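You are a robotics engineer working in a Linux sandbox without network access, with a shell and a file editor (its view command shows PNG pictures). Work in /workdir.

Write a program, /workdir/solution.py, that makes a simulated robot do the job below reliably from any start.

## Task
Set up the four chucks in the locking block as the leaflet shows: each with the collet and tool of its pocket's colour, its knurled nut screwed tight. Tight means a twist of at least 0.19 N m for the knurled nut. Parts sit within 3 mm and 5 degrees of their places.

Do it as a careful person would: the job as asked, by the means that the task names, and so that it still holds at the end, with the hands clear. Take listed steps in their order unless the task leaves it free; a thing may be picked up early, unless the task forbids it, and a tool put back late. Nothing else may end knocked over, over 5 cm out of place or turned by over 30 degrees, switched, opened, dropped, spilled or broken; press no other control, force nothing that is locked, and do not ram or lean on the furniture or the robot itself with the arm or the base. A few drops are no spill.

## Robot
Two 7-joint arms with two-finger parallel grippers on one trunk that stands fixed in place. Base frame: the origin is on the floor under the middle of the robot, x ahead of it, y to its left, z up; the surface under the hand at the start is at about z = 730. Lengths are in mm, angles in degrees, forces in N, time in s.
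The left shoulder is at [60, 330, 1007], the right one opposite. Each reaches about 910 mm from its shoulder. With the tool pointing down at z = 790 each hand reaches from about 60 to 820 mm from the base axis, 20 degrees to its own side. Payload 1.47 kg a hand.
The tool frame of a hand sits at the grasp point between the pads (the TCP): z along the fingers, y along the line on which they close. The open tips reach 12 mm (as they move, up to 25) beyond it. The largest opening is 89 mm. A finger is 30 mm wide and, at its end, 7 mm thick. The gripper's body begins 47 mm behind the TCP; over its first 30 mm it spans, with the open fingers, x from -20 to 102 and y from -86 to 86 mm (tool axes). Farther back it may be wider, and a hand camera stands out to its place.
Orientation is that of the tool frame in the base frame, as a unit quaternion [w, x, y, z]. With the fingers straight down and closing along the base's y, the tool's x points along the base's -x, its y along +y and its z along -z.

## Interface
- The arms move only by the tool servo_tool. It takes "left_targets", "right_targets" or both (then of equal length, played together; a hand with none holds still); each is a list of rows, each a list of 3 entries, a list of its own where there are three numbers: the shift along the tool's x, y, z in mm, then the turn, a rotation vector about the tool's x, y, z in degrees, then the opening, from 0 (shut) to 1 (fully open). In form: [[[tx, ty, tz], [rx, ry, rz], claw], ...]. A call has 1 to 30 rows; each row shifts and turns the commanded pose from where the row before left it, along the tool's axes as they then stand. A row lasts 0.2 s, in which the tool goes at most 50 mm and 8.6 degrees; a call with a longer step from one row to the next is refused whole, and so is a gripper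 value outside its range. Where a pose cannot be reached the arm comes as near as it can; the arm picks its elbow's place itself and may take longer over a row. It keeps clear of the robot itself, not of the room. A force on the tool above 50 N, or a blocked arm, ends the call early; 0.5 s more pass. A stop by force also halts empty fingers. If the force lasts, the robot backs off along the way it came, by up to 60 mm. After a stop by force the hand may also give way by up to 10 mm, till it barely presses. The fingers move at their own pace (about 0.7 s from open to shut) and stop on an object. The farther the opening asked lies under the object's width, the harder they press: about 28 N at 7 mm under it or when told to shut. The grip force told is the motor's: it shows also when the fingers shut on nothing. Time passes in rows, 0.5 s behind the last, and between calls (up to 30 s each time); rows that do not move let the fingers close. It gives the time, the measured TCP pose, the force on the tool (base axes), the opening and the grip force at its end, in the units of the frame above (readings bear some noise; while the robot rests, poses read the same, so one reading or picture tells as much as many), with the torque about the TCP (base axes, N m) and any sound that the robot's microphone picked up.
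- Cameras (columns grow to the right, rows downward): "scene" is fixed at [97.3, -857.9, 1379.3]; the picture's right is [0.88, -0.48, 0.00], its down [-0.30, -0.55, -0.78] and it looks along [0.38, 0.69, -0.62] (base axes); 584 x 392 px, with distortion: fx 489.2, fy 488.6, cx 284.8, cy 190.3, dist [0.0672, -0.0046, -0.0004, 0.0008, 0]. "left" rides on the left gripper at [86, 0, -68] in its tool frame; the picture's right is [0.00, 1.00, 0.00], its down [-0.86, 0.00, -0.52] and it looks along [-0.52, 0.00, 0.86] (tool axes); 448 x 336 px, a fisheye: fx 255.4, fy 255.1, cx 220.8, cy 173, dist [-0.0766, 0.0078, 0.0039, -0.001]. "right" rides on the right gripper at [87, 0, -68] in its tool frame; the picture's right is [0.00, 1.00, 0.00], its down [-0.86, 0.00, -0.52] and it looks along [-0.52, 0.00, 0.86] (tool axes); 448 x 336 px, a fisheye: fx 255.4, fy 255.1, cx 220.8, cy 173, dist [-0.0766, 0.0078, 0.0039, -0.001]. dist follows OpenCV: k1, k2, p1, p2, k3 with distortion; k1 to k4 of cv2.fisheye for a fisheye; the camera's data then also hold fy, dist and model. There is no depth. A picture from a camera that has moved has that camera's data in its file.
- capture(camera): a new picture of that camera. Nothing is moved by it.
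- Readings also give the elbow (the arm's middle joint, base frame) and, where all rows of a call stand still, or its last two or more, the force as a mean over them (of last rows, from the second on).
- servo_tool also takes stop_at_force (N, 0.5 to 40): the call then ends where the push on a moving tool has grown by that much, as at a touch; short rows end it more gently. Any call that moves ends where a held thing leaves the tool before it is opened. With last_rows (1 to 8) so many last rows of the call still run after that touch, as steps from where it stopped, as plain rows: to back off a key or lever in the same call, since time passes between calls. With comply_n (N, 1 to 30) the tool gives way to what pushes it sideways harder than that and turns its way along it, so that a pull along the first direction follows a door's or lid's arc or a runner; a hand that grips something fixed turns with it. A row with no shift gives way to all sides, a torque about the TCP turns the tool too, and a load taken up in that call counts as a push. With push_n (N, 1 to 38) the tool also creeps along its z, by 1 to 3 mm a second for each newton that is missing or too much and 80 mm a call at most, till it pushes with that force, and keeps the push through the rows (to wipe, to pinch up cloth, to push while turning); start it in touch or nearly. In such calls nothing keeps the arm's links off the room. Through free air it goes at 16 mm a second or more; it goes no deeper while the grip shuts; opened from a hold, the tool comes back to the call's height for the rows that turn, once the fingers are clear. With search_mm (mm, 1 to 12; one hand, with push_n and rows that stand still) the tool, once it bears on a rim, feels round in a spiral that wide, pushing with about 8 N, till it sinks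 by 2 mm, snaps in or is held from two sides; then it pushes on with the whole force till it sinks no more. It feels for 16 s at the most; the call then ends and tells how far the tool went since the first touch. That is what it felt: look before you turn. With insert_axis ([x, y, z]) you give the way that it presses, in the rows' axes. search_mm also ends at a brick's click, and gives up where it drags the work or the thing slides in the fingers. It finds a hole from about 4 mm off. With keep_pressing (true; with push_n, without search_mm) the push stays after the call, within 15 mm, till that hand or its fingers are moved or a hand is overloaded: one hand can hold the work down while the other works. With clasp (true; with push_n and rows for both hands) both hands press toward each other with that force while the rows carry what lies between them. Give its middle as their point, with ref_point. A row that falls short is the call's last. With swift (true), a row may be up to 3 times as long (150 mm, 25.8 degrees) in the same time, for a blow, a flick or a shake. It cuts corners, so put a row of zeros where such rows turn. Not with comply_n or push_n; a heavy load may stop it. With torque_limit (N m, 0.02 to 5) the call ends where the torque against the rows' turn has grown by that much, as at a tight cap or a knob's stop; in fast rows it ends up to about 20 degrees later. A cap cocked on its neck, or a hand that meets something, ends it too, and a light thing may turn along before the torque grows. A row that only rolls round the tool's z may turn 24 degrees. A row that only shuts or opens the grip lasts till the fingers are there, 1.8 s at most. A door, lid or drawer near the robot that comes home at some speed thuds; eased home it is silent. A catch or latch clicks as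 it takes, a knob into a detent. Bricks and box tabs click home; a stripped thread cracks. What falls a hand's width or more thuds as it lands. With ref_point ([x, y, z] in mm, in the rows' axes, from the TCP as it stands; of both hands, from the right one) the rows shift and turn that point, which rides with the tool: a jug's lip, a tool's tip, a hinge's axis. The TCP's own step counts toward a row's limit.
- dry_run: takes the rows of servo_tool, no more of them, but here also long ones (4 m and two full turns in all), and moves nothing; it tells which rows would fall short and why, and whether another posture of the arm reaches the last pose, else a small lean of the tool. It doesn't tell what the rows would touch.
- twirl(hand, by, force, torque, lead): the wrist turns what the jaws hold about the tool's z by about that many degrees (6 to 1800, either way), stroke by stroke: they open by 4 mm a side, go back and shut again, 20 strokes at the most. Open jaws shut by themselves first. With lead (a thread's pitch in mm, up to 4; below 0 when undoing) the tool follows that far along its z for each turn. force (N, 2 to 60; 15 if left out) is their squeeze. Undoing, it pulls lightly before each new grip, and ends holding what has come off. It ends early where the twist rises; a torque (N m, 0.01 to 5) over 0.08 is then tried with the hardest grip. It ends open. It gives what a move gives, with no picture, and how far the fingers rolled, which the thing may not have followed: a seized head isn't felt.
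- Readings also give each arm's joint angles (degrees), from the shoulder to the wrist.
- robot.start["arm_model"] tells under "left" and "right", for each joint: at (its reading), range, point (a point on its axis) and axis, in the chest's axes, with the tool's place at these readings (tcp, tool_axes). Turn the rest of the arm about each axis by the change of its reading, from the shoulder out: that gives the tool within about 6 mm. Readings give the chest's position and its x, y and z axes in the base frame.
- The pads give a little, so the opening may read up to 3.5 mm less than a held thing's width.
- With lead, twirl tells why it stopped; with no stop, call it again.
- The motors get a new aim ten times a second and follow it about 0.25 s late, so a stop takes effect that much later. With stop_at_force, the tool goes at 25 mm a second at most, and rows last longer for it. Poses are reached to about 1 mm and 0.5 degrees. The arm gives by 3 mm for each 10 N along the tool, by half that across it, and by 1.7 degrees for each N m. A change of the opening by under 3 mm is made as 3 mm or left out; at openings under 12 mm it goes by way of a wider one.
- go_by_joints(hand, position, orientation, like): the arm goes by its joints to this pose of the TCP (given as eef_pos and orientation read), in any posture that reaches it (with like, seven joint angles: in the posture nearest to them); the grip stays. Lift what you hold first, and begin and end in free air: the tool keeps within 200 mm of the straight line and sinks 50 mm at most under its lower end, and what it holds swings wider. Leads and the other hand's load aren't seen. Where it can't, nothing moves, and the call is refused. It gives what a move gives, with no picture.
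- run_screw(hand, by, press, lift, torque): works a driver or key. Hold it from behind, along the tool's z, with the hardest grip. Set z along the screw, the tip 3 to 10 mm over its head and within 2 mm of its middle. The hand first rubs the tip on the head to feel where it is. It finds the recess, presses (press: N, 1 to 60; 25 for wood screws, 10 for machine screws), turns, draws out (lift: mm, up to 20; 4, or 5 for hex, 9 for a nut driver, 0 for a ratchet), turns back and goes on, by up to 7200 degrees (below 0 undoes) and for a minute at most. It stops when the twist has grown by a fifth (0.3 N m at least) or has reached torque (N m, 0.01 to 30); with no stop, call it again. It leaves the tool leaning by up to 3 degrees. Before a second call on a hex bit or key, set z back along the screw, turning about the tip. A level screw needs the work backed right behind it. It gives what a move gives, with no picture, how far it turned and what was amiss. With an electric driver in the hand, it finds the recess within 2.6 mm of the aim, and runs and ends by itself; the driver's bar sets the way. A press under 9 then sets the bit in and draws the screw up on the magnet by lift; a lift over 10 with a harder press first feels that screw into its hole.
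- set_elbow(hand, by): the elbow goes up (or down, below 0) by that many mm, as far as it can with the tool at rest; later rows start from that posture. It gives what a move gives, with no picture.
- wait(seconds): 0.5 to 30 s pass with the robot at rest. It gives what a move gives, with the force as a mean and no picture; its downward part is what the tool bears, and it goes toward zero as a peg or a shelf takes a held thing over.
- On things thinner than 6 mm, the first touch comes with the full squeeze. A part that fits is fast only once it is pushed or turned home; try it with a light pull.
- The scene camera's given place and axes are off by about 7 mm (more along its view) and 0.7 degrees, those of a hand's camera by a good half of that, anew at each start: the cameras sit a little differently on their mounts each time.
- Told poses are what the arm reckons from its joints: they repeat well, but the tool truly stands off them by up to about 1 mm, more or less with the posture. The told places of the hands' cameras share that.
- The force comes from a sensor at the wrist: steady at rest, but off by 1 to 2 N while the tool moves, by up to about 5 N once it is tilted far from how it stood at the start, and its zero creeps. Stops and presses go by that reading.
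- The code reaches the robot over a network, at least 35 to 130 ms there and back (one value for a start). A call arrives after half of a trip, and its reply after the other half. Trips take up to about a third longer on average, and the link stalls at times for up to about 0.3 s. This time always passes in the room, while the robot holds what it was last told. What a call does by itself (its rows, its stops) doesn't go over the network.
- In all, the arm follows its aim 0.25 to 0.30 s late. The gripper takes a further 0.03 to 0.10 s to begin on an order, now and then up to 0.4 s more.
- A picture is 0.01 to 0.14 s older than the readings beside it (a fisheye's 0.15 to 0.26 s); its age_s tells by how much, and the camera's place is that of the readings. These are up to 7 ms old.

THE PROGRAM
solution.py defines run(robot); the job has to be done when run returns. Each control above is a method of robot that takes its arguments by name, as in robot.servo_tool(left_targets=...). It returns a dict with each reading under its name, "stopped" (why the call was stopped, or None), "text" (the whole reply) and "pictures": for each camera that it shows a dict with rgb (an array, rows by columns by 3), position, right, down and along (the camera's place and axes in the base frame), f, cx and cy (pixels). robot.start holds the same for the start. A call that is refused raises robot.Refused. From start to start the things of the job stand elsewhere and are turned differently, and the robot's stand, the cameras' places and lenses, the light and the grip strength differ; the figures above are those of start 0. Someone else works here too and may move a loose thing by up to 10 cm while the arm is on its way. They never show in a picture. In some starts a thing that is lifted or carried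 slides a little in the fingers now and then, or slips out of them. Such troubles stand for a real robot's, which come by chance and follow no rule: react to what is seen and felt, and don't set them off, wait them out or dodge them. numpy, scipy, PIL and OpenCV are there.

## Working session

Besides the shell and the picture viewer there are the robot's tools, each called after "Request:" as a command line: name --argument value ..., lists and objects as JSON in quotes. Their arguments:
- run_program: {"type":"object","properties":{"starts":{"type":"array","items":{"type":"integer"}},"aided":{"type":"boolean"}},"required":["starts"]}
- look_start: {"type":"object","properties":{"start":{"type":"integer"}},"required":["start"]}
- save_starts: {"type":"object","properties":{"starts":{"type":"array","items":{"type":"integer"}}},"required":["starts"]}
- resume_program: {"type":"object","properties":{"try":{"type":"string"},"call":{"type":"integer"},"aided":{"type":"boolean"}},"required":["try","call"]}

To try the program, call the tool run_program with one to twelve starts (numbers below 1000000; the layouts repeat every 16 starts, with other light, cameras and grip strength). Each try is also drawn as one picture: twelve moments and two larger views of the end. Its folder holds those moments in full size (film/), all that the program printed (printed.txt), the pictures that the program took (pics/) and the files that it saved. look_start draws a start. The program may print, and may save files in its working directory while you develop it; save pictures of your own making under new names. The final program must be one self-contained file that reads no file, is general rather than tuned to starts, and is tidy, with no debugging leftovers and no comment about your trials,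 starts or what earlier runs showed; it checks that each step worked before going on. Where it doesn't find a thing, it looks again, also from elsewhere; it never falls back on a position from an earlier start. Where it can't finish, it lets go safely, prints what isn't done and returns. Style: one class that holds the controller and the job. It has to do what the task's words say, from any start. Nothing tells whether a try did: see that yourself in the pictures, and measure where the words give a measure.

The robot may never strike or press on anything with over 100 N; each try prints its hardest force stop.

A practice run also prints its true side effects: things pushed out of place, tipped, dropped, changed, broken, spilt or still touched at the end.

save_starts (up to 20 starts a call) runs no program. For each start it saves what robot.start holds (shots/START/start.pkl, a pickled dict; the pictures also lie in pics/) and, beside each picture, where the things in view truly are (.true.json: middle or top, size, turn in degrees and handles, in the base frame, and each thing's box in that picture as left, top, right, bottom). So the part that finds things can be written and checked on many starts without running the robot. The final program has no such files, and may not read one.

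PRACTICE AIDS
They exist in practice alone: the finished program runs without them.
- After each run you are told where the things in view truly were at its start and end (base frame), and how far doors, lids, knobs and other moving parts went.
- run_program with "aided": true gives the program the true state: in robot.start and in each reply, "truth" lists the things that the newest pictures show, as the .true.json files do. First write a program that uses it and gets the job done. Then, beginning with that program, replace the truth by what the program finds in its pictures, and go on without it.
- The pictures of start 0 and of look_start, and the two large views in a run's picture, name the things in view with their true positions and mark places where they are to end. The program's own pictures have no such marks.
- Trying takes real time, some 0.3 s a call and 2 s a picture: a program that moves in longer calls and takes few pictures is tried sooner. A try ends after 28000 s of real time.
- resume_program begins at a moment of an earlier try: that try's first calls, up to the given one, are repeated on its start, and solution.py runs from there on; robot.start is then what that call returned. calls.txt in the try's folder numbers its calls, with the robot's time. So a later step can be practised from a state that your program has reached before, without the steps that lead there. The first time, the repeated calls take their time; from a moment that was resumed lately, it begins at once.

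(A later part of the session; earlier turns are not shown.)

```bash
cd /workdir/src; cat s4_class.py s5_move.py
```

```text
class ChuckSetter:
    """Finds the parts with the hand cameras and puts them together in the leaflet's order."""

    def __init__(self, robot):
        self.robot = robot
        self.state = dict(robot.start)
        self.arms = robot.start['arm_model']
        self.chest = pose(self.state['chest position'])
        self.chest[:3, :3] = np.transpose(self.state['chest axes'])
        self.opening = {hand: min(self.state[hand + '_width'], FULL_OPENING) for hand in SIDES}
        # Each arm reckons its own place a little differently, so each has its own idea of where the site is.
        self.site = {hand: pose((500, 0, 742)) for hand in SIDES}
        self.camera_error = {hand: np.zeros(6) for hand in SIDES}
        self.camera_seat = {hand: inverse(self.told_pose(hand)) @ self.start_view(hand).mount for hand in SIDES}
        self.wood = {}
        self.leaflet = None
        self.parts = []
        self.stacks = [[] for _ in POCKETS]
        self.tight = [False for _ in POCKETS]
        self.load = None
        self.parked = set()
        self.failed_grasps = []

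    def told_pose(self, hand):
        w, x, y, z = self.state[hand + '_orientation']
        return pose(self.state[hand + '_eef_pos'], Rotation.from_quat([x, y, z, w]).as_rotvec(degrees=True))

    def tool(self, hand):
        return inverse(self.site[hand]) @ self.told_pose(hand)

    def width(self, hand):
        return self.state[hand + '_width']

    def start_view(self, hand):
        return make_view(hand, self.robot.start['pictures'][hand], self.robot.start[hand + '_width'])

    # ------------------------------------------------------------------------------------------ the site

    def aim(self, view):
        """Place a view's camera in the site by what is known so far."""
        error, mount = self.camera_error[view.hand], inverse(self.site[view.hand]) @ view.mount
        view.eye, view.tool = mount @ pose(error[:3], error[3:]), mount @ inverse(self.camera_seat[view.hand])
        view.clear = clear_pixels(view, view.tool, 2 if error.any() else 12)
        return view

    def read(self, view):
        """Work out what a view would show without any parts, and what its pixels look like."""
        view.bare_depth, view.bare_look = fixture_backdrop(self.aim(view), self.leaflet)
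        board = view.rgb[(view.bare_look == WOOD) & (view.clear > 0)]
        if len(board) > 3000 or view.hand not in self.wood:
            self.wood[view.hand] = np.median(board, 0) if len(board) else np.array([175, 155, 122])
        view.like, view.sprites = likeness(view, self.wood[view.hand]), {}
        return view

    def find_block(self, views):
        """Put the site where the row of colour labels and pockets is; False if the views don't show it."""
        xs, ys = np.arange(-300, 500, 3), np.arange(-600, 600, 3)
        plane = grid(xs, ys, [BLOCK_TOP])
        maps = np.zeros((BLACK + 1, len(xs), len(ys)), np.float32)
        for view in map(self.aim, views):
            like = likeness(view, np.percentile(view.rgb[..., 1], 80) * np.array([1.12, 1, 0.8]))
            label = np.where(view.clear, like.argmax(0), UNKNOWN).astype(np.uint8)
            for material, layer in enumerate(maps):
                shown = sample(np.float32(label == material), project(view, plane)).reshape(layer.shape)
                np.maximum(layer, cv2.GaussianBlur(shown, (0, 0), 1.2), out=layer)
        marks = [(c, -34, y + dy) for c, (_, y) in enumerate(POCKETS) for dy in (-12, 0, 12)]
        marks += [(BLACK, x, y) for x, y in POCKETS]
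        fits = []
        for yaw in range(-20, 21, 2):
            score = sum(np.roll(maps[material], -np.rint(carried(turned('z', yaw), (x, y, 0))[:2] / 3).astype(int),
                                (0, 1)) for material, x, y in marks) / len(marks)
            row, column = np.unravel_index(score.argmax(), score.shape)
            fits.append((score.max(), xs[row], ys[column], yaw))
        score, x, y, yaw = max(fits)
        if score > 0.45:
            self.site = {hand: site @ pose((x, y, 0), yaw * UP) for hand, site in self.site.items()}
        return score > 0.45

    def calibrate(self, hand, views, height_slack):
        """Fit an arm's site and its camera's mount to the fixtures' edges; tells which share of them then fits."""
        contour, first = fixture_contour(), self.site[hand]
        slack = np.array([10, 10, height_slack, 2, 3, 3, 6, 0.5, 0.5, 0.5])

        def apply(values):
            self.site[hand], self.camera_error[hand] = first @ pose(values[:3], values[3] * UP), values[4:]
            for view in views:
                view.eye = inverse(self.site[hand]) @ view.mount @ pose(values[4:7], values[7:])

        def misses(values):
            apply(values * slack)
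            return np.concatenate([edge_misses(view, *found) for view, found in zip(views, edges)] + [values])

        values = np.concatenate([np.zeros(4), self.camera_error[hand]]) / slack
        for reach in (9, 6, 4, 3, 2):
            edges = [matched_edges(view, contour, reach) for view in map(self.aim, views)]
            values = least_squares(misses, values, loss='cauchy', f_scale=reach / 5, max_nfev=8).x
            apply(values * slack)
        shown = sum(np.count_nonzero(sample(view.clear, project(view, contour[:, :3]))) for view in views)
        return np.exp(-misses(values) ** 2).sum() / max(shown, 1)

    def calibrate_afresh(self, hand, views):
        """Calibrate an arm from the block's rough place, or from places round it till the edges fit."""
        rough = self.site[hand]
        for shift in sorted(grid((0, -10, 10), (0, -10, 10), (0, -10, 10)), key=np.linalg.norm):
            self.site[hand], self.camera_error[hand] = rough @ pose(shift), np.zeros(6)
            if self.calibrate(hand, views, 10.0) > 0.55:
                return
        raise RuntimeError('the pictures of the %s hand do not fit the board' % hand)

    def find_leaflet(self, views):
        """Find the leaning leaflet, which stands in the hands' way behind the board."""
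        yaws = np.arange(-20, 21, 2.5)
        places = grid(np.arange(130, 300, 6), np.arange(-240, 241, 12), [TABLE_TOP])
        face = grid([0], np.linspace(-0.49, 0.49, 15) * LEAFLET.width, (8, 25, 60, 120))
        frames = np.array([turned('z', yaw) @ turned('y', LEAFLET.lean) for yaw in yaws])
        points = np.float32(carried(frames, face) + places[:, None, None])
        score = 0
        for view in views:
            paper = np.maximum(view.like[WHITE], view.like[FLANK]) > view.like[TABLE]
            vote = np.where(paper, 1, -3 * (view.like[TABLE] > 50)) * (view.bare_look == TABLE) * view.clear
            score += sample(np.float32(vote), project(view, points)).sum(2)
        place, yaw = np.unravel_index(score.argmax(), score.shape)
        self.leaflet = pose(places[place]) @ frames[yaw]

    # ------------------------------------------------------------------------------------------ the parts

    def missing(self):
        """The kinds of part of which fewer are known than the job needs."""
        known = [part.model for part in self.parts]
        return [model for model in OUTLINES if known.count(model) < (4 if model[1] is None else 1)]

    def others(self, part):
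        return [other for other in self.parts if other is not part]

    def detect(self, views, rivals=()):
        """Add the missing parts that the views show, the plainest first."""
        count, rivals = None, list(rivals)
        while self.missing() and count != len(self.parts):
            count = len(self.parts)
            for view in views:
                stage(view, self.parts)
            material = {model: BLACK if model[1] is None else model[1] for model in self.missing()}
            found = seeds(sorted(set(material.values())), views)
            rivals += [fit_at(model, seed, best_views(views, seed, 5))
                       for model in material for seed in found[material[model]]]
            while self.adopt_best(rivals, views):
                pass
            rivals = []

    def adopt_best(self, rivals, views):
        """Take on the rival that the views speak for most, if they do for any."""
        rivals[:] = [part for part in rivals if part.model in self.missing()]
        scores = [support(part, best_views(views, patch_of(part), 8)) for part in rivals]
        scores = [score * (score > 0.25 * sight) for score, sight in scores]
        if not any(scores):
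            return False
        part = rivals.pop(int(np.argmax(scores)))
        near = best_views(views, patch_of(part), 6)
        part, share = settle(part, near, self.final_seats(part))
        self.log('found', part, share, *support(part, near))
        if share > 0.25:
            self.parts.append(with_slots(part, near))
            for view in best_views(views, patch_of(part), len(views)):
                stage(view, self.parts)
        return True

    def review(self, views, point=None):
        """Drop the loose parts that new views speak against or that lie round a point, and find them anew."""
        doubtful = []
        for view in views:
            stage(view, [])
        for part in [part for part in self.parts if not part.seated]:
            near = best_views(views, patch_of(part), 4)
            for view in near:
                stage(view, self.others(part))
            score, sight = support(part, near)
            close = point is not None and np.linalg.norm(patch_of(part) - point) < 70
            if len(near) > 1 and sight > 60 and (close or score < 0.12 * sight):
                doubtful.append(part)
        self.parts = [part for part in self.parts if not any(part is other for other in doubtful)]
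        self.detect(views, doubtful)

    def confirm(self, part, views):
        """Bring a standing part's pose up to date with new views; False if they don't show it so."""
        for view in views:
            stage(view, self.others(part))
        fit, share = settle(part, views, self.final_seats(part))
        score, sight = support(fit, views)
        self.log('seen', fit, share, score, sight)
        if score <= 0.35 * sight or share < 0.4 or not is_standing(fit):
            return False
        vars(part).update(vars(with_slots(fit, views)))
        return True

    # ------------------------------------------------------------------------------------------ motions

    def call(self, control, **arguments):
        """Use one of the robot's controls and keep its readings."""
        reply = getattr(self.robot, control)(**arguments)
        self.state.update(reply)
        return reply

    def servo(self, hand, rows, **options):
        """Play rows of shifts and turns; tells why they ended early, if they did."""
        rows = [[list(map(float, shift)), list(map(float, turn)), self.opening[hand] / FULL_OPENING]
                for shift, turn in rows]
        for first in range(0, len(rows), 30):
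            stopped = self.call('servo_tool', **{hand + '_targets': rows[first:first + 30]}, **options)['stopped']
            if stopped:
                return stopped
        return None

    def glide(self, hand, goal, step=30.0, **options):
        """Move the tool along a straight line."""
        start = self.tool(hand)
        shift, turn = carried(inverse(start), goal[:3, 3]), turn_between(start, goal)
        count = int(max(np.linalg.norm(shift) / step, np.linalg.norm(turn) / 6)) + 1
        rows = [(carried(pose(turn=-turn * k / count), shift / count), turn / count) for k in range(count)]
        return self.servo(hand, rows, **options)

    def line_up(self, hand, goal, within=0.5):
        """Move the tool to a pose nearby, till its origin or the lower end of its load is really there."""
        point = self.load.hold[:3, 3] if self.load else np.zeros(3)
        for _ in range(5):
            tool = self.tool(hand)
            miss = carried(goal, point) - carried(tool, point)
            if np.hypot(*miss[:2]) < within and abs(miss[2]) < 1 and np.linalg.norm(turn_between(tool, goal)) < 0.8:
                return
            self.require_free(self.glide(hand, goal, 15.0))

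    @staticmethod
    def require_free(stopped):
        if stopped:
            raise RuntimeError('a move ended early: ' + stopped)

    def lower(self, hand, goal, force=5.0, step=3.0):
        """Move gently to a pose; True if something was touched on the way."""
        return self.glide(hand, goal, step, stop_at_force=force) is not None

    def set_fingers(self, hand, opening):
        opening = min(opening, FULL_OPENING)
        if opening != self.opening[hand]:
            self.opening[hand] = opening
            self.servo(hand, [(np.zeros(3), np.zeros(3))])

    def postures(self, hand, goals, joints=None):
        """For many tool poses: the arm's posture, and whether it gets there."""
        return arm_postures(self.arms[hand], SIDES[hand], inverse(self.chest) @ self.site[hand] @ goals, joints)

    def arm_room(self, hand, ground, joints):
        """For many postures: the tool's pose, and how far the forearm stays over all that is on the table."""
        points, _, tools = arm_chain(self.arms[hand], joints)
        chest = inverse(self.site[hand]) @ self.chest
        forearm = carried(chest, np.linspace(points[:, 3], points[:, 4], 6, axis=1))
        return chest @ tools, (forearm[..., 2] - ground.far[map_cells(forearm)]).min(1) - 60

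    def ground(self):
        return terrain(self.leaflet, self.others(self.load and self.load.part))

    def way_room(self, hand, ground, first, last):
        """How far the hand, its load and the forearm stay clear at each step of a move by the joints."""
        tools, room = self.arm_room(hand, ground, np.linspace(first, last, 41))
        points = [body_points(), finger_points(round(self.width(hand)))[::5]]
        if self.load:
            points.append(carried(self.load.hold, skin_of(self.load.part.model, 8.0)))
        sag = tools[[0, -1], 2, 3].min() - tools[:, 2, 3].min()
        return np.minimum(room, room_over(ground.wide, tools, np.vstack(points))) - 1000 * (sag > 45)

    def overhead(self, hand, frame, height, joints=None):
        """A pose that the arm reaches over a given one, at a height or more, and its posture."""
        shoulder = carried(inverse(self.site[hand]) @ self.chest, self.arms[hand]['point'][0])
        lift, inward = max(height - frame[2, 3], 0), unit((shoulder - frame[:3, 3]) * (1, 1, 0))
        goals = np.array([pose(lift * (UP + share * inward)) @ frame for share in (0, 0.15, 0.3, 0.5)])
        joints, reached = self.postures(hand, goals, joints if joints is None else np.tile(joints, (4, 1)))
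        return (goals[reached.argmax()], joints[reached.argmax()]) if reached.any() else None

    def travel(self, hand, goal):
        """Take a hand to a pose, rising as far as is needed to clear all on the way."""
        for other in SIDES:
            if other != hand and other not in self.parked:
                self.park(other)
        self.parked.discard(hand)
        self.cross(hand, goal)

    def cross(self, hand, goal):
        ground, start = self.ground(), self.tool(hand)
        now, final = np.array(self.state[hand + '_joint angles']), self.overhead(hand, goal, -np.inf)
        margin = np.minimum(np.linspace(4, 164, 41), np.linspace(164, 4, 41)).clip(max=20)
        for height in np.arange(min(start[2, 3], goal[2, 3]), 420, 20) if final else ():
            first = self.overhead(hand, start, height, now) if height > start[2, 3] else (start, now)
            last = self.overhead(hand, goal, height, final[1])
            if first and last and (self.way_room(hand, ground, first[1], last[1]) > margin).all():
                if first[0] is not start:
                    self.require_free(self.glide(hand, first[0]))
                self.swing(hand, *last)
                if height > goal[2, 3]:
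                    self.require_free(self.glide(hand, goal))
                return
        raise RuntimeError('there is no clear way for the %s hand' % hand)

    def swing(self, hand, goal, joints):
        goal = self.site[hand] @ goal
        x, y, z, w = Rotation.from_matrix(goal[:3, :3]).as_quat().tolist()
        self.require_free(self.call('go_by_joints', hand=hand, position=goal[:3, 3].tolist(),
                                    orientation=[w, x, y, z], like=joints.tolist())['stopped'])

    def park(self, hand):
        side = SIDES[hand]
        rest = self.chest @ pose((260, 600 * side, 20), 235 * side * UP) @ turned('y', 180)
        self.cross(hand, inverse(self.site[hand]) @ rest)
        self.parked.add(hand)

    # ------------------------------------------------------------------------------------------ looking

    def snap(self, hand):
        """A new view from where a hand is, once it has come to rest."""
        self.call('wait', seconds=0.5)
        return make_view(hand, self.call('capture', camera=hand)['pictures'][hand], self.width(hand))

    def viewpoints(self, hand, point, choices):
        """Tool poses that have a point in the picture's middle, for choices of distance, turn and outward lean."""
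        shoulder = carried(inverse(self.site[hand]) @ self.chest, self.arms[hand]['point'][0])
        bearing = np.degrees(np.arctan2(*(point - shoulder)[1::-1]))
        frames = []
        for distance, turn, lean in choices:
            frame = turned('z', bearing) @ turned('y', -lean) @ turned('z', 180 + SIDES[hand] * turn) @ turned('y', 180)
            frames.append(pose(point - carried(frame @ self.camera_seat[hand], distance * UP)) @ frame)
        return np.array(frames)

    def view_of(self, hand, point, distance, turn, lean):
        """A list with the view of a point taken that way, or an empty one if the arm can't get there."""
        goal = self.viewpoints(hand, np.array(point, float), [(distance, turn, lean)])
        if not self.postures(hand, goal)[1][0]:
            return []
        self.travel(hand, goal[0])
        return [self.snap(hand)]

    def nearer_hand(self, point):
        return 'left' if carried(self.site['left'], point)[1] > 0 else 'right'

    def close_views(self, point, count, views=(), target=None):
        """Add near and open views of a point to those given, each from another side, till there are so many."""
        views, hand = list(views), self.nearer_hand(point)
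        choices = grid((190, 240, 300), np.arange(-150, 151, 30), (0, 20, 40, 55))
        goals, ground = self.viewpoints(hand, point, choices), self.ground()
        joints, reached = self.postures(hand, goals)
        room = np.minimum(room_over(ground.far, goals, np.vstack([body_points(), finger_points(89)])[::9]),
                          self.arm_room(hand, ground, joints)[1])
        eyes = (goals @ self.camera_seat[hand])[:, :3, 3]
        sight = np.linspace(point, eyes, 60, axis=1)[:, 3:]
        hidden = (sight[..., 2] < terrain(self.leaflet, self.others(target)).wide[map_cells(sight)]).sum(1)
        plain = choices[:, 0] / 12 + strain(joints) / 3 + 6 * hidden.clip(max=4)
        plain += np.maximum(angle_between(eyes - point, UP) - 32, 0) / 2 + np.where(reached & (room > 15), 0, np.inf)
        while len(views) < count:
            cost = plain + np.abs(joints - self.state[hand + '_joint angles']).max(1) / 40
            for view in views:
                cost += np.maximum(45 - angle_between(eyes - point, view.eye[:3, 3] - point), 0) / 2
            if not np.isfinite(cost).any():
                raise RuntimeError('the %s hand has no place to look from' % hand)
            self.travel(hand, goals[cost.argmin()])
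            self.set_fingers(hand, FULL_OPENING)
            views.append(self.read(self.snap(hand)))
        return views

    def table_views(self, hand, turn=0):
        """Views straight down on a hand's half of the table."""
        side, views = SIDES[hand], []
        self.set_fingers(hand, FULL_OPENING)
        for x, y in ((-120, 330), (70, 390), (70, 130), (-120, 110)):
            views += self.view_of(hand, (x, side * y, TABLE_TOP), 330, turn, 30 if turn == 0 else 15)
        return views

    def feel_height(self, hand):
        """Touch the block's top with the fingertips, and put the site at that height."""
        spot = np.array([0, 75.0 * SIDES[hand], BLOCK_TOP])
        goals = np.array([pose(spot, turn * UP) @ turned('y', 180) @ pose(-finger_tip(0) * UP) for turn in (0, 180)])
        joints, reached = self.postures(hand, goals)
        goal = goals[np.argmin(strain(joints) + 1000 * ~reached)]
        self.travel(hand, raised(goal, 120))
        self.set_fingers(hand, 0.0)
        if not self.lower(hand, raised(goal, 10), step=5.0) and self.lower(hand, raised(goal, -10), 3.0, 0.6):
            self.call('wait', seconds=0.5)
            self.site[hand] = self.site[hand] @ pose(UP * (self.tool(hand) - goal)[2, 3])
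        self.glide(hand, raised(goal, 120))
        self.set_fingers(hand, FULL_OPENING)

    def survey(self):
        """Find the block, set the cameras right by it, and find the leaflet and the parts."""
        views = [self.start_view(hand) for hand in SIDES]
        for hand, x in product(SIDES, (-50, 100)):
            if self.find_block(views):
                break
            views += self.view_of(hand, (x, 120 * SIDES[hand], TABLE_TOP), 400, 0, 30)
        else:
            if not self.find_block(views):
                raise RuntimeError('the locking block is not to be seen')
        for hand, side in SIDES.items():
            self.site[hand] = self.site['left']
            views += self.table_views(hand)
            for turn, lean in ((0, 5), (80, 15), (150, 10), (-80, 15), (-150, 10)):
                views += self.view_of(hand, (0, 75 * side, BLOCK_TOP), 230, turn, lean)
            own = [view for view in views if view.hand == hand]
            self.calibrate_afresh(hand, own)
            self.feel_height(hand)
            self.calibrate(hand, own, 0.01)
        self.find_leaflet([self.read(view) for view in views])
        self.detect([self.read(view) for view in views])
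```

```bash
cd /workdir/src; cat s6_job.py
```

```text
    # ------------------------------------------------------------------------------------------ planning

    def reach_costs(self, hand, ground, goals):
        """For many tool poses: what it costs the arm to be there and to rise from there, infinite if it can't."""
        joints, reached = self.postures(hand, goals)
        reached &= self.arm_room(hand, ground, joints)[1] > 0
        if reached.any():
            reached[reached] = self.postures(hand, raised(goals[reached], 110), joints[reached])[1]
        return np.where(reached, strain(joints), np.inf)

    def taking_costs(self, ground, grasps, width):
        """For many grasps: what it costs to have the hand there, and the opening to come with."""
        askew, cost = np.abs(grasps[:, 2, 1]), np.full(len(grasps), np.inf)
        able = (askew < 0.3) & (grasps[:, 2, 2] < -0.35)
        if able.any():
            room = hand_room(ground, grasps[able], (width, width + 9))
            cost[able] = np.where(room > (1 if width > 15 else -0.5), 3 * np.maximum(2 - room, 0), np.inf)
        if np.isinf(cost).all():
            return cost, None
        roomy = hand_room(ground, grasps, (width + 20,)) > 2
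        crowded = room_over(ground.wide, grasps, finger_points(round(width + 9))) < 4
        for failed in self.failed_grasps:
            cost += 12 * (np.linalg.norm((grasps - failed)[:, :3, 3], axis=1) < 20) * (turn_angles(grasps, failed) < 25)
        return cost + 4 * ~roomy + 4 * crowded + 20 * askew + 12 * (1 + grasps[:, 2, 2]), width + np.where(roomy, 20, 9)

    def plan(self, part, seats, most_slant=105):
        """The best way to take a part to one of some seats, or None."""
        ground, reach, best = terrain(self.leaflet, self.others(part)), {}, Record(cost=np.inf)
        # The turns about the part's axis begin with the one at which the fingers close along a level line.
        turns = turns_about_z(0 if is_standing(part) else np.degrees(np.arctan2(part.pose[2, 1], part.pose[2, 0])))
        apart = np.subtract.outer(np.arange(24), np.arange(24))

        def reaching(key, goals):
            if key not in reach:
                reach[key] = self.reach_costs(key[0], ground, goals)
            return reach[key]

        for base, slant, frame in grips(part.model):
            if base >= best.cost or abs(slant) > most_slant:
                continue
            grasps = part.pose @ turns @ frame
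            taking, openings = self.taking_costs(ground, grasps, grip_width(part.model))
            for hand, (k, seat) in product(SIDES, enumerate(seats)) if np.isfinite(taking).any() else ():
                cost = base + taking + reaching((hand, slant), grasps) + 3 * (hand in self.parked)
                if cost.min() + seat.cost >= best.cost:
                    continue
                places = seat.pose @ turns @ frame
                giving = letting_go(ground, part.model, seat, places)[0]
                if np.isfinite(giving).any():
                    cost = cost[:, None] + giving + reaching((hand, slant, k), places)
                    cost += np.where(apart % 12 * seat.keyed, np.inf, np.abs((apart + 12) % 24 - 12) / 8)
                    i, j = np.unravel_index(cost.argmin(), cost.shape)
                    if cost[i, j] < best.cost:
                        best = Record(cost=cost[i, j], hand=hand, part=part, seat=seat, grasp=grasps[i],
                                      opening=openings[i], slant=slant)
        return best if np.isfinite(best.cost) else None

    def placing(self, seats):
        """The best of some seats for the held part as it now lies in the fingers, with its pose there, or None."""
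        load, ground, best = self.load, self.ground(), Record(cost=np.inf)
        for seat in seats:
            goals = seat.pose @ turns_about_z()[::12 if seat.keyed else 1]
            places = goals @ inverse(load.hold)
            cost, drop = letting_go(ground, load.part.model, seat, places)
            cost += self.reach_costs(load.hand, ground, places) + turn_angles(places, self.tool(load.hand)) / 120
            if cost.min() < best.cost:
                best = Record(cost=cost.min(), seat=seat, goal=goals[cost.argmin()], drop=drop[cost.argmin()])
        return best if np.isfinite(best.cost) else None

    def final_seats(self, part):
        """The places in the block that are ready for a part."""
        kind, colour = part.model
        return [Record(pose=pose((x, y, KINDS[kind].seat)), pocket=k, final=True, keyed=kind == 'chuck', cost=0.0)
                for k, (x, y) in enumerate(POCKETS)
                if len(self.stacks[k]) == list(KINDS).index(kind) and colour in (None, k)]

    def spare_seats(self, part, lying=False):
        """Free places where a part can be stood upright, or be laid on its side, to be taken anew."""
        kind, ground = part.model[0], terrain(self.leaflet, self.others(part))
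        if kind == 'chuck' and not lying:
            spots = [(x, y, STAND_TOP - 48.4, STAND_TOP) for x, y in STAND_HOLES]
            spots += [(x, y, KINDS['chuck'].seat + 5, BLOCK_TOP + 5) for x, y in POCKETS]
        elif kind == 'tool' and not lying:
            spots = [(*RACK_HOLES[part.model[1]], 0, RACK[4])]
        else:
            spots = [(x, y, 0, 0) for x, y in product((-100, -135), (80, 0, -80, -160, -240, -320))]
        height = ground.wide if spots[0][3] else ground.far
        frames = [pose(spot[:3]) for spot in np.array(spots, float)
                  if height[map_cells(spot)] <= spot[3] + 1 and np.linalg.norm(spot[:3] - part.pose[:3, 3]) > 20]
        if lying:
            radius = max(r for r, _, _ in OUTLINES[part.model])
            frames = [raised(frame, radius) @ turned('z', yaw) @ turned('y', 90) @ pose(-UP * length_of(part.model) / 2)
                      for frame in frames[::2] for yaw in range(0, 360, 90)]
        return [Record(pose=frame, pocket=None, final=False, keyed=False, cost=abs(frame[1, 3]) / 100)
                for frame in frames]

    def plan_for(self, part):
        """The best next move for a part: to its seat or to a spare place, or that of a part in its way."""
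        finals = self.final_seats(part)
        direct = self.plan(part, finals, {'chuck': 60, 'nut': 15}.get(part.model[0], 105))
        if direct and (direct.cost < 45 or part.model[0] == 'tool'):
            return direct
        spares = self.spare_seats(part)
        while move := self.plan(part, spares):
            kept, part.pose = part.pose, move.seat.pose
            onward = self.plan(part, finals, 15)
            part.pose = kept
            if onward:
                return direct if direct and direct.cost < move.cost + 15 else move
            spares = [seat for seat in spares if seat is not move.seat]
        if direct is None and part.pose[2, 2] < -0.3:
            return self.plan(part, self.spare_seats(part, lying=True))
        return direct or self.plan_clearing(part)

    def plan_clearing(self, part):
        """A move that takes a loose neighbour out of the way of a part, or None."""
        for other in sorted(self.others(part), key=lambda other: np.linalg.norm(patch_of(other) - patch_of(part))):
            if not other.seated and np.linalg.norm(patch_of(other) - patch_of(part)) < 90:
                spares = [seat for seat in self.spare_seats(other)
                          if np.linalg.norm(seat.pose[:3, 3] - patch_of(part)) > 100]
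                if move := self.plan(other, spares):
                    return move
        return None

    # ------------------------------------------------------------------------------------------ taking

    def track(self, part, hand):
        """Put a part's pose right by a look from where the hand is, and give the change; raises if it isn't there."""
        view = self.read(self.snap(hand))
        stage(view, self.others(part))
        slack = (2, 2, 0.2, 0, 0, 2) if is_standing(part) else (1.5, 1.5, 1, 2, 2, 2)
        fit, share = polish(part, [view], slack, reaches=(6, 4, 3, 2))
        score, sight = support(fit, [view])
        self.log('track', part, fit, share, score, sight)
        if sight > 60 and (score < 0.12 * sight or share < 0.2):
            raise RuntimeError('the %s is no longer where it was' % name_of(part))
        change, part.pose = fit.pose @ inverse(part.pose), fit.pose
        return change

    def take(self, move):
        """Pick a part up, and check that it is in the fingers."""
        hand, part, grasp = move.hand, move.part, move.grasp
        width, ground = grip_width(part.model), self.ground()
        above = max(18 - hand_room(ground, grasp[None], (width,))[0], 20)
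        self.travel(hand, raised(grasp, max(above, top_of(part) + 40 - grasp[2, 3])))
        self.set_fingers(hand, move.opening)
        grasp = self.track(part, hand) @ grasp
        self.line_up(hand, raised(grasp, self.tool(hand)[2, 3] - grasp[2, 3]), 0.8)
        touched = self.lower(hand, grasp, 4.0, 5.0)
        grasp = self.track(part, hand) @ grasp
        if touched and self.tool(hand)[2, 3] > grasp[2, 3] + 3:
            raise RuntimeError('the fingers met something over the %s' % name_of(part))
        if not touched:
            self.line_up(hand, grasp, 0.8)
        self.set_fingers(hand, 0.0)
        self.log('shut', part)
        if not -4 < self.width(hand) - width < 3:
            self.set_fingers(hand, move.opening)
            raise RuntimeError('the fingers did not close on the %s' % name_of(part))
        self.load = Record(hand=hand, part=part, hold=squared(inverse(self.tool(hand)) @ part.pose))
        rise = 12 - room_over(self.ground().wide, part.pose[None], skin_of(part.model, 4.0))[0]
        self.require_free(self.glide(hand, raised(self.tool(hand), max(rise, 25)), 10.0))
        self.check_load()

    def holds_load(self):
        return self.width(self.load.hand) > grip_width(self.load.part.model) - 4

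    def check_load(self):
        """Put the pose of the held part right by a new view, and give that view; raises if the part is gone."""
        load = self.load
        view = self.read(self.snap(load.hand))
        if not self.holds_load():
            raise RuntimeError('the %s has left the fingers' % name_of(load.part))
        stage(view, self.others(load.part))
        load.part.pose = view.tool @ load.hold
        fit, *shares = fit_in_hand(load.part, view)
        self.log('hold', load.part, fit, *shares)
        load.part.pose, load.hold = fit.pose, inverse(view.tool) @ fit.pose
        return view

    # ------------------------------------------------------------------------------------------ placing

    def seat_shift(self, seat, view):
        """By how much a view shows a seat to lie off where the arm reckons it to be."""
        if seat.final and self.stacks[seat.pocket]:
            base = self.stacks[seat.pocket][:2][-1]
            stage(view, self.others(base))
            return (polish(base, [view], (1, 1, 0, 0, 0, 0), reaches=(3, 2, 1.5))[0].pose - base.pose)[:3, 3]
        stage(view, self.parts)
        contour = fixture_contour()
        rows, columns, _ = pixels_in_sight(view, contour[:, :3])
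        shown = view.depth[rows, columns] > np.linalg.norm(contour[:, :3] - view.eye[:3, 3], axis=1) - 8
        near = np.linalg.norm((contour[:, :3] - seat.pose[:3, 3])[:, :2], axis=1) < 100
        points, *edges = matched_edges(view, contour[shown & near], 3)
        shift = least_squares(lambda shift: np.append(edge_misses(view, points + (*shift, 0), *edges), shift),
                              np.zeros(2), loss='cauchy', f_scale=0.6).x
        return np.append(shift, 0)

    def hover(self, seats):
        """Carry the held part over the best of some seats; gives the placing, put right by a look from there."""
        load = self.load
        for _ in range(3):
            place, before = self.placing(seats), moved(load.part, load.hold)
            if place is None:
                raise RuntimeError('the hand cannot place the %s as it holds it' % name_of(load.part))
            place.above = 12 - room_over(self.ground().wide, place.goal[None], skin_of(load.part.model, 4.0))[0]
            self.travel(load.hand, raised(place.goal, place.above) @ inverse(load.hold))
            view = self.check_load()
            if part_gap(before, moved(load.part, load.hold)) < 4:
                shift = self.seat_shift(place.seat, view)
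                self.log('shift', load.part, shift)
                place.goal = pose(shift) @ place.goal
                return place
        raise RuntimeError('the %s keeps sliding in the fingers' % name_of(load.part))

    def insert(self, place):
        """Lower the held part into its seat, trying round about where it catches; gives how far short it stays."""
        hand, hold, kind = self.load.hand, self.load.hold, KINDS[self.load.part.model[0]]

        def tool_at(goal, height):
            return raised(goal, height) @ inverse(hold)

        def shortfall():
            self.call('wait', seconds=0.5)
            return (self.tool(hand) @ hold - place.goal)[2, 3]

        mouth = kind.mouth if place.seat.final else place.above - 9
        self.line_up(hand, tool_at(place.goal, place.above), 0.8)
        if self.lower(hand, tool_at(place.goal, mouth), kind.push, 4.0):
            return shortfall()
        across = unit(self.tool(hand)[:3, 1] * (1, 1, 0))
        tries = TURNED_TRIES if place.seat.keyed else SHIFTED_TRIES
        for x, y, turn in tries if place.seat.final or mouth > 15 else tries[:1]:
            goal = pose(x * np.cross(across, -UP) + y * across) @ place.goal @ turned('z', turn)
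            if (self.tool(hand) @ hold - goal)[2, 3] < mouth - 1:
                self.require_free(self.glide(hand, tool_at(self.tool(hand) @ hold, mouth - shortfall())))
            self.line_up(hand, tool_at(goal, mouth))
            touched = self.lower(hand, tool_at(goal, place.drop or -3), kind.push, 1.5)
            short = shortfall()
            self.log('down', self.load.part, (x, y, turn), touched, short)
            if short < self.leeway(place, kind.home) or not self.holds_load():
                break
        return short

    @staticmethod
    def leeway(place, limit):
        """How far short of a seat a part may stay."""
        return limit if place.seat.final else max(min(limit, place.above - 20), 3)

    def put(self, seats):
        """Bring the held part to one of some seats and let it go there; gives that seat."""
        hand, part = self.load.hand, self.load.part
        for _ in range(3):
            place = self.hover(seats)
            if self.insert(place) < self.leeway(place, KINDS[part.model[0]].caught) and self.holds_load():
                self.let_go()
                part.pose = place.seat.pose if place.seat.final else place.goal
                return place.seat
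            self.require_free(self.glide(hand, raised(place.goal, place.above) @ inverse(self.load.hold), 10.0))
            self.check_load()
        raise RuntimeError('the %s does not go into its place' % name_of(part))

    def let_go(self):
        hand, part = self.load.hand, self.load.part
        part.pose, self.load = self.tool(hand) @ self.load.hold, None
        self.set_fingers(hand, grip_width(part.model) + 9)

    def withdraw(self, hand):
        """Raise a hand till it is clear of all under it."""
        rise = 15 - hand_room(self.ground(), self.tool(hand)[None], (0, self.width(hand)))[0]
        if rise > 0:
            self.require_free(self.glide(hand, raised(self.tool(hand), max(rise, 30)), 10.0))

    def sits_right(self, part, hand):
        """Whether a look from where the hand is shows a part at the place and height where it should be."""
        view = self.read(self.snap(hand))
        stage(view, self.others(part))
        fit, share = polish(part, [view], (0.4, 0.4, 3, 1, 1, 1), reaches=(6, 4, 3, 2))
        score, sight = support(fit, [view])
        self.log('check', part, fit, share, score, sight)
        return part_gap(fit, part) < 2.2 and share > 0.3 and score > 0.15 * sight

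    def stack_up(self, part, seat):
        part.pose, part.seated = seat.pose, True
        self.stacks[seat.pocket].append(part)

    def tighten(self, pocket):
        """Screw a nut down till its twist is reached, and see that it has gone down."""
        nut, ground = self.stacks[pocket][-1], self.ground()
        # The palm has to stay over the tips of the tools while the hand follows the thread.
        goals = pose((*POCKETS[pocket], KINDS['nut'].seat + 37.5)) @ turns_about_z() @ turned('y', 180)
        costs = {hand: self.reach_costs(hand, ground, goals) + 5 * (hand in self.parked)
                 + turn_angles(goals, self.tool(hand)) / 60 for hand in SIDES}
        hand = min(costs, key=lambda hand: costs[hand].min())
        goal = goals[costs[hand].argmin()]
        self.withdraw(hand)
        self.travel(hand, raised(goal, 80))
        self.set_fingers(hand, grip_width(nut.model) + 16)
        goal = pose(self.seat_shift(Record(final=True, pocket=pocket), self.read(self.snap(hand)))) @ goal
        if self.lower(hand, goal, 5.0, 5.0):
            raise RuntimeError('the fingers met something over the nut')
        self.line_up(hand, goal)
        reply = self.call('twirl', hand=hand, by=1300, force=20, torque=NUT_TWIST, lead=THREAD_LEAD)
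        self.log('twirl', nut, reply['stopped'], reply.get('fingers rolled'), (goal - self.tool(hand))[2, 3])
        self.opening[hand] = self.width(hand)
        nut.pose = pose((*POCKETS[pocket], KINDS['nut'].seat - NUT_TRAVEL))
        self.withdraw(hand)
        self.tight[pocket] = self.sits_right(nut, hand) and 'rose to the torque' in str(reply['stopped'])

    # ------------------------------------------------------------------------------------------ the job

    def search(self, point=None):
        """Look for the missing parts: first round a point where one was lost, then over the whole table."""
        views = []
        if point is not None:
            views = self.close_views(np.append(point[:2], 50), 4)
            self.review(views)
        for turn, hand in product((0, 90, -90), sorted(SIDES, key=lambda hand: hand in self.parked)):
            if self.missing():
                views += [self.read(view) for view in self.table_views(hand, turn)]
                self.review(views)

    def inspect(self, part):
        """A part as it is seen from close by: the same with its pose put right, one found there anew, or None."""
        point = patch_of(part)
        views = self.close_views(point, 2, target=part)
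        if is_standing(part) and self.confirm(part, views):
            return part
        self.review(self.close_views(point, 4, views, part), point)
        near = [other for other in self.parts if other.model == part.model and not other.seated
                and np.linalg.norm(patch_of(other) - point) < 25]
        return near[0] if near else None

    def advance(self, part):
        """Make one move that brings a part nearer to its seat."""
        part = self.inspect(part)
        if part is None:
            return
        for seat in self.final_seats(part):
            if part_gap(part, moved(part, seat.pose)) < 2.2:
                return self.stack_up(part, seat)
        move = self.plan_for(part)
        if move is None:
            raise RuntimeError('no hand can take the %s' % name_of(part))
        self.log('plan', move.part, move)
        try:
            self.take(move)
        except RuntimeError:
            self.failed_grasps.append(move.grasp)
            raise
        seat = self.put(self.final_seats(part) if move.seat.final else [move.seat])
        self.withdraw(move.hand)
        if seat.final and self.sits_right(part, move.hand):
            self.stack_up(part, seat)

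    def put_aside(self):
        """Free the hand of its load: stand it in a spare place, or else lower it onto a free spot of the board."""
        hand, part = self.load.hand, self.load.part
        try:
            self.put(self.spare_seats(part))
        except (RuntimeError, self.robot.Refused):
            if not self.holds_load():
                return
            for seat in self.spare_seats(part, lying=True)[::4]:
                goal = pose(seat.pose[:3, 3] - (self.tool(hand) @ self.load.hold)[:3, 3]) @ self.tool(hand)
                if self.overhead(hand, goal, 0):
                    self.travel(hand, raised(goal, 100))
                    break
            self.lower(hand, raised(self.tool(hand), -300), 5.0, 5.0)
            self.let_go()

    def recover(self):
        """After a move that failed: get the hands free and clear, and look for what has left them."""
        if self.load and self.holds_load():
            self.put_aside()
        lost = self.load
        if lost:
            self.parts, self.load = self.others(lost.part), None
        for hand in SIDES:
            self.withdraw(hand)
        if lost:
            self.search(self.tool(lost.hand)[:3, 3])

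    def attempt(self, step, *arguments):
        """Take a step, and recover from what goes wrong in it; tells whether nothing did."""
        for action in (lambda: step(*arguments), self.recover, self.recover):
            try:
                action()
                return action != self.recover
            except (RuntimeError, self.robot.Refused) as trouble:
                print('Trouble:', trouble)
        return False

    def fit_all(self, kind):
        """Seat the four parts of one kind."""
        troubles, sought = [], []
        for _ in range(16):
            if self.missing() and sought.count(self.missing()) < 2:
                sought.append(self.missing())
                self.attempt(self.search)
            ready = [part for part in self.parts if part.model[0] == kind and not part.seated and self.final_seats(part)]
            if not ready:
                return
            part = min(ready, key=lambda part: (sum(np.linalg.norm(patch_of(part) - spot) < 25 for spot in troubles),
                                                not is_standing(part), self.nearer_hand(patch_of(part)) in self.parked))
            spot = patch_of(part)
            if not self.attempt(self.advance, part):
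                troubles.append(spot)

    def tighten_all(self):
        for _, pocket in product(range(3), range(len(POCKETS))):
            if len(self.stacks[pocket]) == len(KINDS) and not self.tight[pocket]:
                self.attempt(self.tighten, pocket)

    def report(self):
        """Print what isn't done."""
        for colour, stack, tight in zip(COLOURS, self.stacks, self.tight):
            if len(stack) < len(KINDS):
                print('Not done: the %s pocket lacks its %s.' % (colour, ', '.join(list(KINDS)[len(stack):])))
            elif not tight:
                print('Not done: the nut in the %s pocket is not known to be tight.' % colour)
        if all(self.tight):
            print('All four chucks are set up and their nuts are tight.')

    def run(self):
        if self.attempt(self.survey):
            for kind in KINDS:
                self.checkpoint(kind)
                self.fit_all(kind)
            self.checkpoint('tighten')
            self.tighten_all()
        for hand in SIDES:
            if hand not in self.parked:
                self.attempt(self.park, hand)
        self.report()


def run(robot):
    ChuckSetter(robot).run()
```

```bash
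cd /workdir/src; cat dev_tail.py; cd ../dev; cat rv.py odd.py xp.sh t5.py ds.py
```

```text
# ======================= development only =======================
import pickle as _pk, time as _tm, os as _os, traceback as _tb
np.set_printoptions(suppress=True, linewidth=220, precision=1)
_LOG = open('log.txt', 'w')
import builtins as _b
def print(*a, file=None, flush=None):
    _b.print(*a, file=_LOG, flush=True)
    if file is None: _b.print(*a)
_TN = {'twist drill': 0, 'reamer': 1, 'edge finder': 2, 'spot drill': 3}
def _model(n):
    if n == 'collet chuck': return ('chuck', None)
    if n == 'knurled nut': return ('nut', None)
    if n in _TN: return ('tool', _TN[n])
    if n.endswith(' collet'): return ('collet', COLOURS.index(n.split()[0]))
def centre_of(part): return carried(part.pose, UP * length_of(part.model) / 2)
class Dev(ChuckSetter):
    n = 0; last = None
    def call(self, control, **a):
        self.n += 1
        r = ChuckSetter.call(self, control, **a)
        if 'hand' in a: self.last = a['hand']
        if r.get('stopped') and 'as much as was asked' not in r['stopped']: print('   #%d STOP %s: %s' % (self.n, control, r['stopped'][:150]))
        for k in r:
            if 'sound' in k or 'heard' in k: print('   #%d %s %s' % (self.n, k, r[k]))
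        return r
    def snap(self, hand):
        v = ChuckSetter.snap(self, hand); self.lastpic = (self.n, hand); return v
    def true(self, p):
        T = self.state.get('truth')
        if T is None: return None
        T = T['things'] if isinstance(T, dict) else T
        c = carried(self.site[self.last or 'left'], centre_of(p))
        C = [t for t in T if _model(t['name']) == p.model]
        return min(C, key=lambda t: np.linalg.norm(c - t['centre'])) if C else None
    def err(self, p):
        t = self.true(p); S = self.site[self.last or 'left']; tilt = angle_between(p.pose[:3, 2], UP)
        if t is None: return 'at %s tilt %.0f' % (centre_of(p), tilt)
        W = S @ p.pose; s = 'err %s tilt %.1f/%s' % (carried(S, centre_of(p)) - t['centre'], tilt, t['tilt'])
        if p.model[0] == 'chuck': s += ' spin %.1f' % ((np.degrees(np.arctan2(W[1, 0], W[0, 0])) - t['yaw']) % 180 - 90)
        return s
    def log(self, tag, part, *a):
        h = self.last; s = ''; f = lambda v: ' '.join('%.2f' % x if x < 2 else '%.0f' % x for x in v)
        if tag in ('track', 'hold', 'check'):
            d = inverse(self.tool(h))[:3, :3] @ (patch_of(a[0]) - patch_of(part))
            s = 'mv %s rot %s %s %s' % (d, turn_between(self.tool(h), a[0].pose @ inverse(part.pose) @ self.tool(h)), self.err(a[0]), f(a[1:]))
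        elif tag == 'plan':
            m = a[0]; s = 'at %s tilt %.0f %s cost %.0f slant %d open %d -> %s %s' % (centre_of(part), angle_between(part.pose[:3, 2], UP), m.hand, m.cost, m.slant, m.opening, m.seat.pose[:3, 3], m.seat.final)
        elif tag == 'shut': s = 'w %.1f g %.0f' % (self.width(h), self.state[h + '_grip_force'])
        elif tag in ('seen', 'found'): s = '%s %s %s' % (centre_of(part).round(), self.err(part), f(a))
        else: s = ' '.join('%.1f' % x if isinstance(x, float) else str(x) for x in a)
        print('#%d t%.0f %s %s: %s' % (self.n, self.state['time_s'], tag, name_of(part), s), file=self.logfile(), flush=True)
        if tag in ('track', 'hold', 'check', 'seen', 'found'):
            fit = a[0] if tag in ('track', 'hold', 'check') else part
            self.rec.append(dict(tag=tag, pic=self.lastpic, model=part.model, before=part.pose.copy(), after=fit.pose.copy(), true=self.true(fit), width=self.width(h), values=a[fit is not part:],
                                 others=[Record(**vars(p)) for p in self.others(part)], slots=part.slots_known))
    def logfile(self): return _LOG
    def checkpoint(self, tag):
        d = {k: v for k, v in vars(self).items() if k not in ('robot', 'state', 'rec', 'survey')}; d['state'] = {k: v for k, v in self.state.items() if k != 'pictures'}
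        _pk.dump(d, open('ck_%s.pkl' % tag, 'wb')); print('== checkpoint', tag, 'call', self.n, 'cpu %.0f' % _tm.process_time(), file=_LOG)
    def survey(self):
        ChuckSetter.survey(self)
        print('site', {h: s[:3, 3] for h, s in self.site.items()}, self.camera_error, 'leaflet', self.leaflet[:2, 3], 'missing', self.missing(), file=_LOG)
    def advance(self, part):
        self.checkpoint('%04d' % self.n)
        ChuckSetter.advance(self, part)
    def tighten(self, pocket):
        self.checkpoint('%04d' % self.n)
        ChuckSetter.tighten(self, pocket)
def run(robot):
    R = '/workdir/dev/resume.txt'; t0 = _tm.time()
    if _os.path.exists(R) and robot.start['time_s'] > 0:
        J = Dev.__new__(Dev); vars(J).update(_pk.load(open(open(R).read().strip(), 'rb'))); J.robot = robot; J.state.update(robot.start); J.survey = lambda: None; J.failed_grasps = getattr(J, 'failed_grasps', [])
    else: J = Dev(robot)
    J.rec = []
    try: J.run()
    except Exception: print(_tb.format_exc()[-1200:])
    J.checkpoint('end'); _pk.dump(J.rec, open('rec.pkl', 'wb')); print('real %.0f s' % (_tm.time() - t0))
# views of a run: rv.Run(dir).view(call)
from ds import *
import os
class Run:
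    def __init__(s,d,ck='end'):
        s.d=d=d if d.startswith('/') else '/workdir/runs/'+d
        s.J=ChuckSetter.__new__(ChuckSetter); vars(s.J).update(pickle.load(open(f'{d}/ck_{ck}.pkl','rb')))
        s.rec=pickle.load(open(f'{d}/rec.pkl','rb')) if os.path.exists(f'{d}/rec.pkl') else []
        caps=[int(l.split()[0]) for l in open(f'{d}/calls.txt') if l.strip().endswith('capture')]
        pics=[f for f in sorted(glob.glob(f'{d}/pics/*.png'),key=lambda f:int(os.path.basename(f).split('_')[0])) if not os.path.basename(f).startswith('000_')]
        s.pic=dict(zip(caps[::-1],pics[::-1]))
    def view(s,call,width=88.8):
        f=s.pic[call]; hand='left' if 'left' in os.path.basename(f) else 'right'
        v=s.J.read(make_view(hand,load_pic(f),width)); v.file=f; return v
def draw(v,parts,c,half=40,size=420,fix=True,im=None):
    im,T=crop(v,v.rgb if im is None else im,c,half,size); im=np.ascontiguousarray(im)
    stage(v,parts)
    for k,p in enumerate(parts):
        for u in T(project(v,contour_of(p,v)[:,:3])): cv2.circle(im,tuple((u*4).round().astype(int)),4,(0,255,255) if k else (255,0,255),-1,cv2.LINE_AA,2)
    if fix:
        for u in T(project(v,fixture_contour()[:,:3])): cv2.circle(im,tuple((u*4).round().astype(int)),4,(255,128,0),-1,cv2.LINE_AA,2)
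    return im
def show(ims,cols=4):
    while len(ims)%cols: ims=ims+[0*ims[0]]
    cv2.imwrite('/workdir/dev/t.png',np.vstack([np.hstack(ims[i:i+cols]) for i in range(0,len(ims),cols)])[...,::-1])
def part_of(r,key='after'): return Record(model=r['model'],pose=r[key] if r[key] is not None else r['before'],slots_known=r['slots'],seated=False)
# odd.py run... : the unusual lines of the logs
import sys,re,numpy as np
def vec(s,k):
    m=re.search(k+r' \[([^\]]*)\]',s); return np.array(m.group(1).split(),float) if m else np.zeros(3)
for d in sys.argv[1:]:
    print('=====',d); last=None; plan=None
    for l in open(f'/workdir/runs/{d}/log.txt'):
        l=re.sub(r'\[ +','[',re.sub(' +',' ',l.rstrip())); w=l.split()
        if not w or l.startswith('==') or l.startswith('site') or 'STOP twirl' in l: continue
        tag=w[2] if l.startswith('#') else ''
        odd=True
        def tl():
            m=re.search(r'tilt ([\d.]+)/(\d+)',l); return abs(float(m.group(1))-float(m.group(2))) if m else 0
        if tag=='plan': plan=l; odd=float(re.search(r'cost (\d+)',l).group(1))>22 or 'False' in l
        elif tag in('shut',): odd=False
        elif tag=='shift': odd=np.abs(vec(l,':')).max()>1
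        elif tag=='down': odd='(0, 0, 0)' not in l or float(w[-1])>2 or float(w[-1])<-2
        elif tag=='twirl': odd='rose' not in l or not 3.5<float(w[-1])<5.5
        elif tag in('found','seen','track'): odd=np.abs(vec(l,'err')).max()>(2.5 if tag=='found' else 1.8) or tl()>4 or float(w[-3])<0.36 or float(w[-2])<0.3*float(w[-1]) or np.abs(vec(l,'mv')).max()>1.5
        elif tag=='check': odd=np.abs(vec(l,'mv')).max()>1.5 or float(w[-3])<0.36 or float(w[-2])<0.25*float(w[-1])
        elif tag=='hold': odd=np.abs(vec(l,'err')).max()>1.8 or tl()>2.5 or float(w[-2])-float(w[-1])>0.15 or float(w[-1])<0.4
        if odd and l!=last: print(l[:175]); last=l
#!/bin/bash
# xp.sh file.py : experiment with the Dev class; file defines exp(J)
cd /workdir/src && ./make.sh && cat /workdir/dev/sol.py dev_tail.py /workdir/dev/$1 > /workdir/solution.py && echo "Dev.run = exp" >> /workdir/solution.py
from ds import *
import time
for s in map(int,sys.argv[1:]):
    t0=time.time(); J=setter(s); V0=[J.start_view(h) for h in SIDES]; ok=J.find_block(V0); t1=time.time()
    V=raw_views(s)
    for h in SIDES:
        own=[v for v in V if v.hand==h]; J.site[h]=J.site['left'].copy(); J.calibrate_afresh(h,own); J.site[h][2,3]=742; J.calibrate(h,own,0.01)
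    t2=time.time()
    for v in V: J.read(v)
    J.find_leaflet(V)
    for v in V: J.read(v)
    t3=time.time(); J.detect(V); t4=time.time()
    print(s,ok,J.site['left'][:3,3].round(1),J.site['right'][:3,3].round(1),J.leaflet[:2,3],np.diff([t0,t1,t2,t3,t4]).round(1))
    for r in compare(J,true_parts(s,J.site['left'])):
        if isinstance(r,str): print('  ',r); continue
        t,p,e,tilt=r
        if np.abs(e).max()>2.5 or abs(tilt-t.tilt)>4: print('  ',t.model,t.centre.round(),e.round(1),'tilt',t.tilt,tilt.round())
    pickle.dump((J.site,J.camera_error,J.leaflet,J.parts),open(f'det{s}.pkl','wb'))
# offline access to saved pictures
import sys,glob,json,pickle,re,numpy as np
sys.path.insert(0,'/workdir/dev')
from cam import load_pic
from truth import truth
import sol
from sol import *
np.set_printoptions(suppress=True,linewidth=200,precision=2)
def rundir(s): return f'/workdir/runs/012_start{s}' if s in (1,2,3,4) else f'/workdir/runs/013_start{s}'
def start(s): return pickle.load(open(f'/workdir/shots/{s}/start.pkl','rb'))
CAL=pickle.load(open('/workdir/dev/cal16.pkl','rb'))
CAMT=np.eye(4); CAMT[:3,:3]=np.array([[0,1,0],[-0.857,0,-0.5155],[-0.5155,0,0.857]]).T; CAMT[:3,3]=[86.6,0,-68.5]
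def site(s):
    v=CAL[s]; return pose([v[0],v[1],v[2]-54.4],[0,0,v[3]])
def views(s):
    v=CAL[s]; out=[]
    for h,hand in enumerate(('left','right')):
        for f in sorted(glob.glob(rundir(s)+f'/pics/*_{hand}.png')):
            w=make_view(hand,load_pic(f),0 if s in (1,2,3,4) and '000_' not in f else 88.8)
            c=v[9+6*h:15+6*h]; w.eye=inverse(site(s))@w.mount@pose(c[:3],c[3:])
            w.clear=clear_pixels(w,inverse(site(s))@w.mount@inverse(CAMT),3); w.file=f
            out.append(w)
    return out
TOOLN={'twist drill':0,'reamer':1,'edge finder':2,'spot drill':3}
def model_of(n):
    if n=='collet chuck': return ('chuck',None)
    if n=='knurled nut': return ('nut',None)
    if n in TOOLN: return ('tool',TOOLN[n])
    if n.endswith(' collet'): return ('collet',COLOURS.index(n.split()[0]))
def true_parts(s,S=None):
    out=[]; S=site(s) if S is None else S
    for t in truth(s):
        m=model_of(t['name'])
        if m is None: continue
        T=inverse(S)@pose(np.array(t['centre'])-UP*length_of(m)/2,[0,0,t['yaw']+90])
        out.append(Record(model=m,pose=T,tilt=t['tilt'],centre=carried(inverse(S),t['centre']),t=t))
    return out
PAL=np.array([[255,0,0],[255,220,0],[0,200,0],[0,0,255],[0,0,0],[150,150,170],[70,110,150],[200,170,120],[255,255,255],[190,190,200],[120,100,80],[255,0,255]],np.uint8)
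def raw_views(s):
    return [make_view(hand,load_pic(f),0 if s in (1,2,3,4) and '000_' not in f else 88.8) for hand in ('left','right') for f in sorted(glob.glob(rundir(s)+f'/pics/*_{hand}.png'))]
def setter(s): return ChuckSetter(Record(start=start(s)))
def compare(J,T,tag=''):
    used=set(); out=[]
    for t in T:
        c=[(np.linalg.norm(centre_of(p)-t.centre),i) for i,p in enumerate(J.parts) if p.model==t.model]
        if not c or min(c)[0]>25: out.append(f'{tag} MISSED {t.model} {t.centre.round()} tilt {t.tilt}'); continue
        i=min(c)[1]; used.add(i); p=J.parts[i]
        out.append((t,p,centre_of(p)-t.centre,angle_between(p.pose[:3,2],UP)))
    for i,p in enumerate(J.parts):
        if i not in used: out.append(f'{tag} EXTRA {p.model} {centre_of(p).round()} {getattr(p,"score",0)}')
    return out
def loaded(s):
    J=setter(s); J.site,J.camera_error,J.leaflet,J.parts=pickle.load(open(f'/workdir/dev/det{s}.pkl','rb'))
    V=[J.read(v) for v in raw_views(s)]
    return J,V
def crop(v,im,c,half=40,size=160):
    u=project(v,c); d=np.linalg.norm(v.eye[:3,3]-c); k=half/d*255/(size/2)
    M=np.array([[k,0,u[0]-k*size/2],[0,k,u[1]-k*size/2]])
    return cv2.warpAffine(im,M,(size,size),flags=cv2.WARP_INVERSE_MAP|cv2.INTER_CUBIC),lambda p:(p-M[:,2])/k
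def centre_of(part): return carried(part.pose, UP * length_of(part.model) / 2)
ChuckSetter.log=lambda *a:None
```

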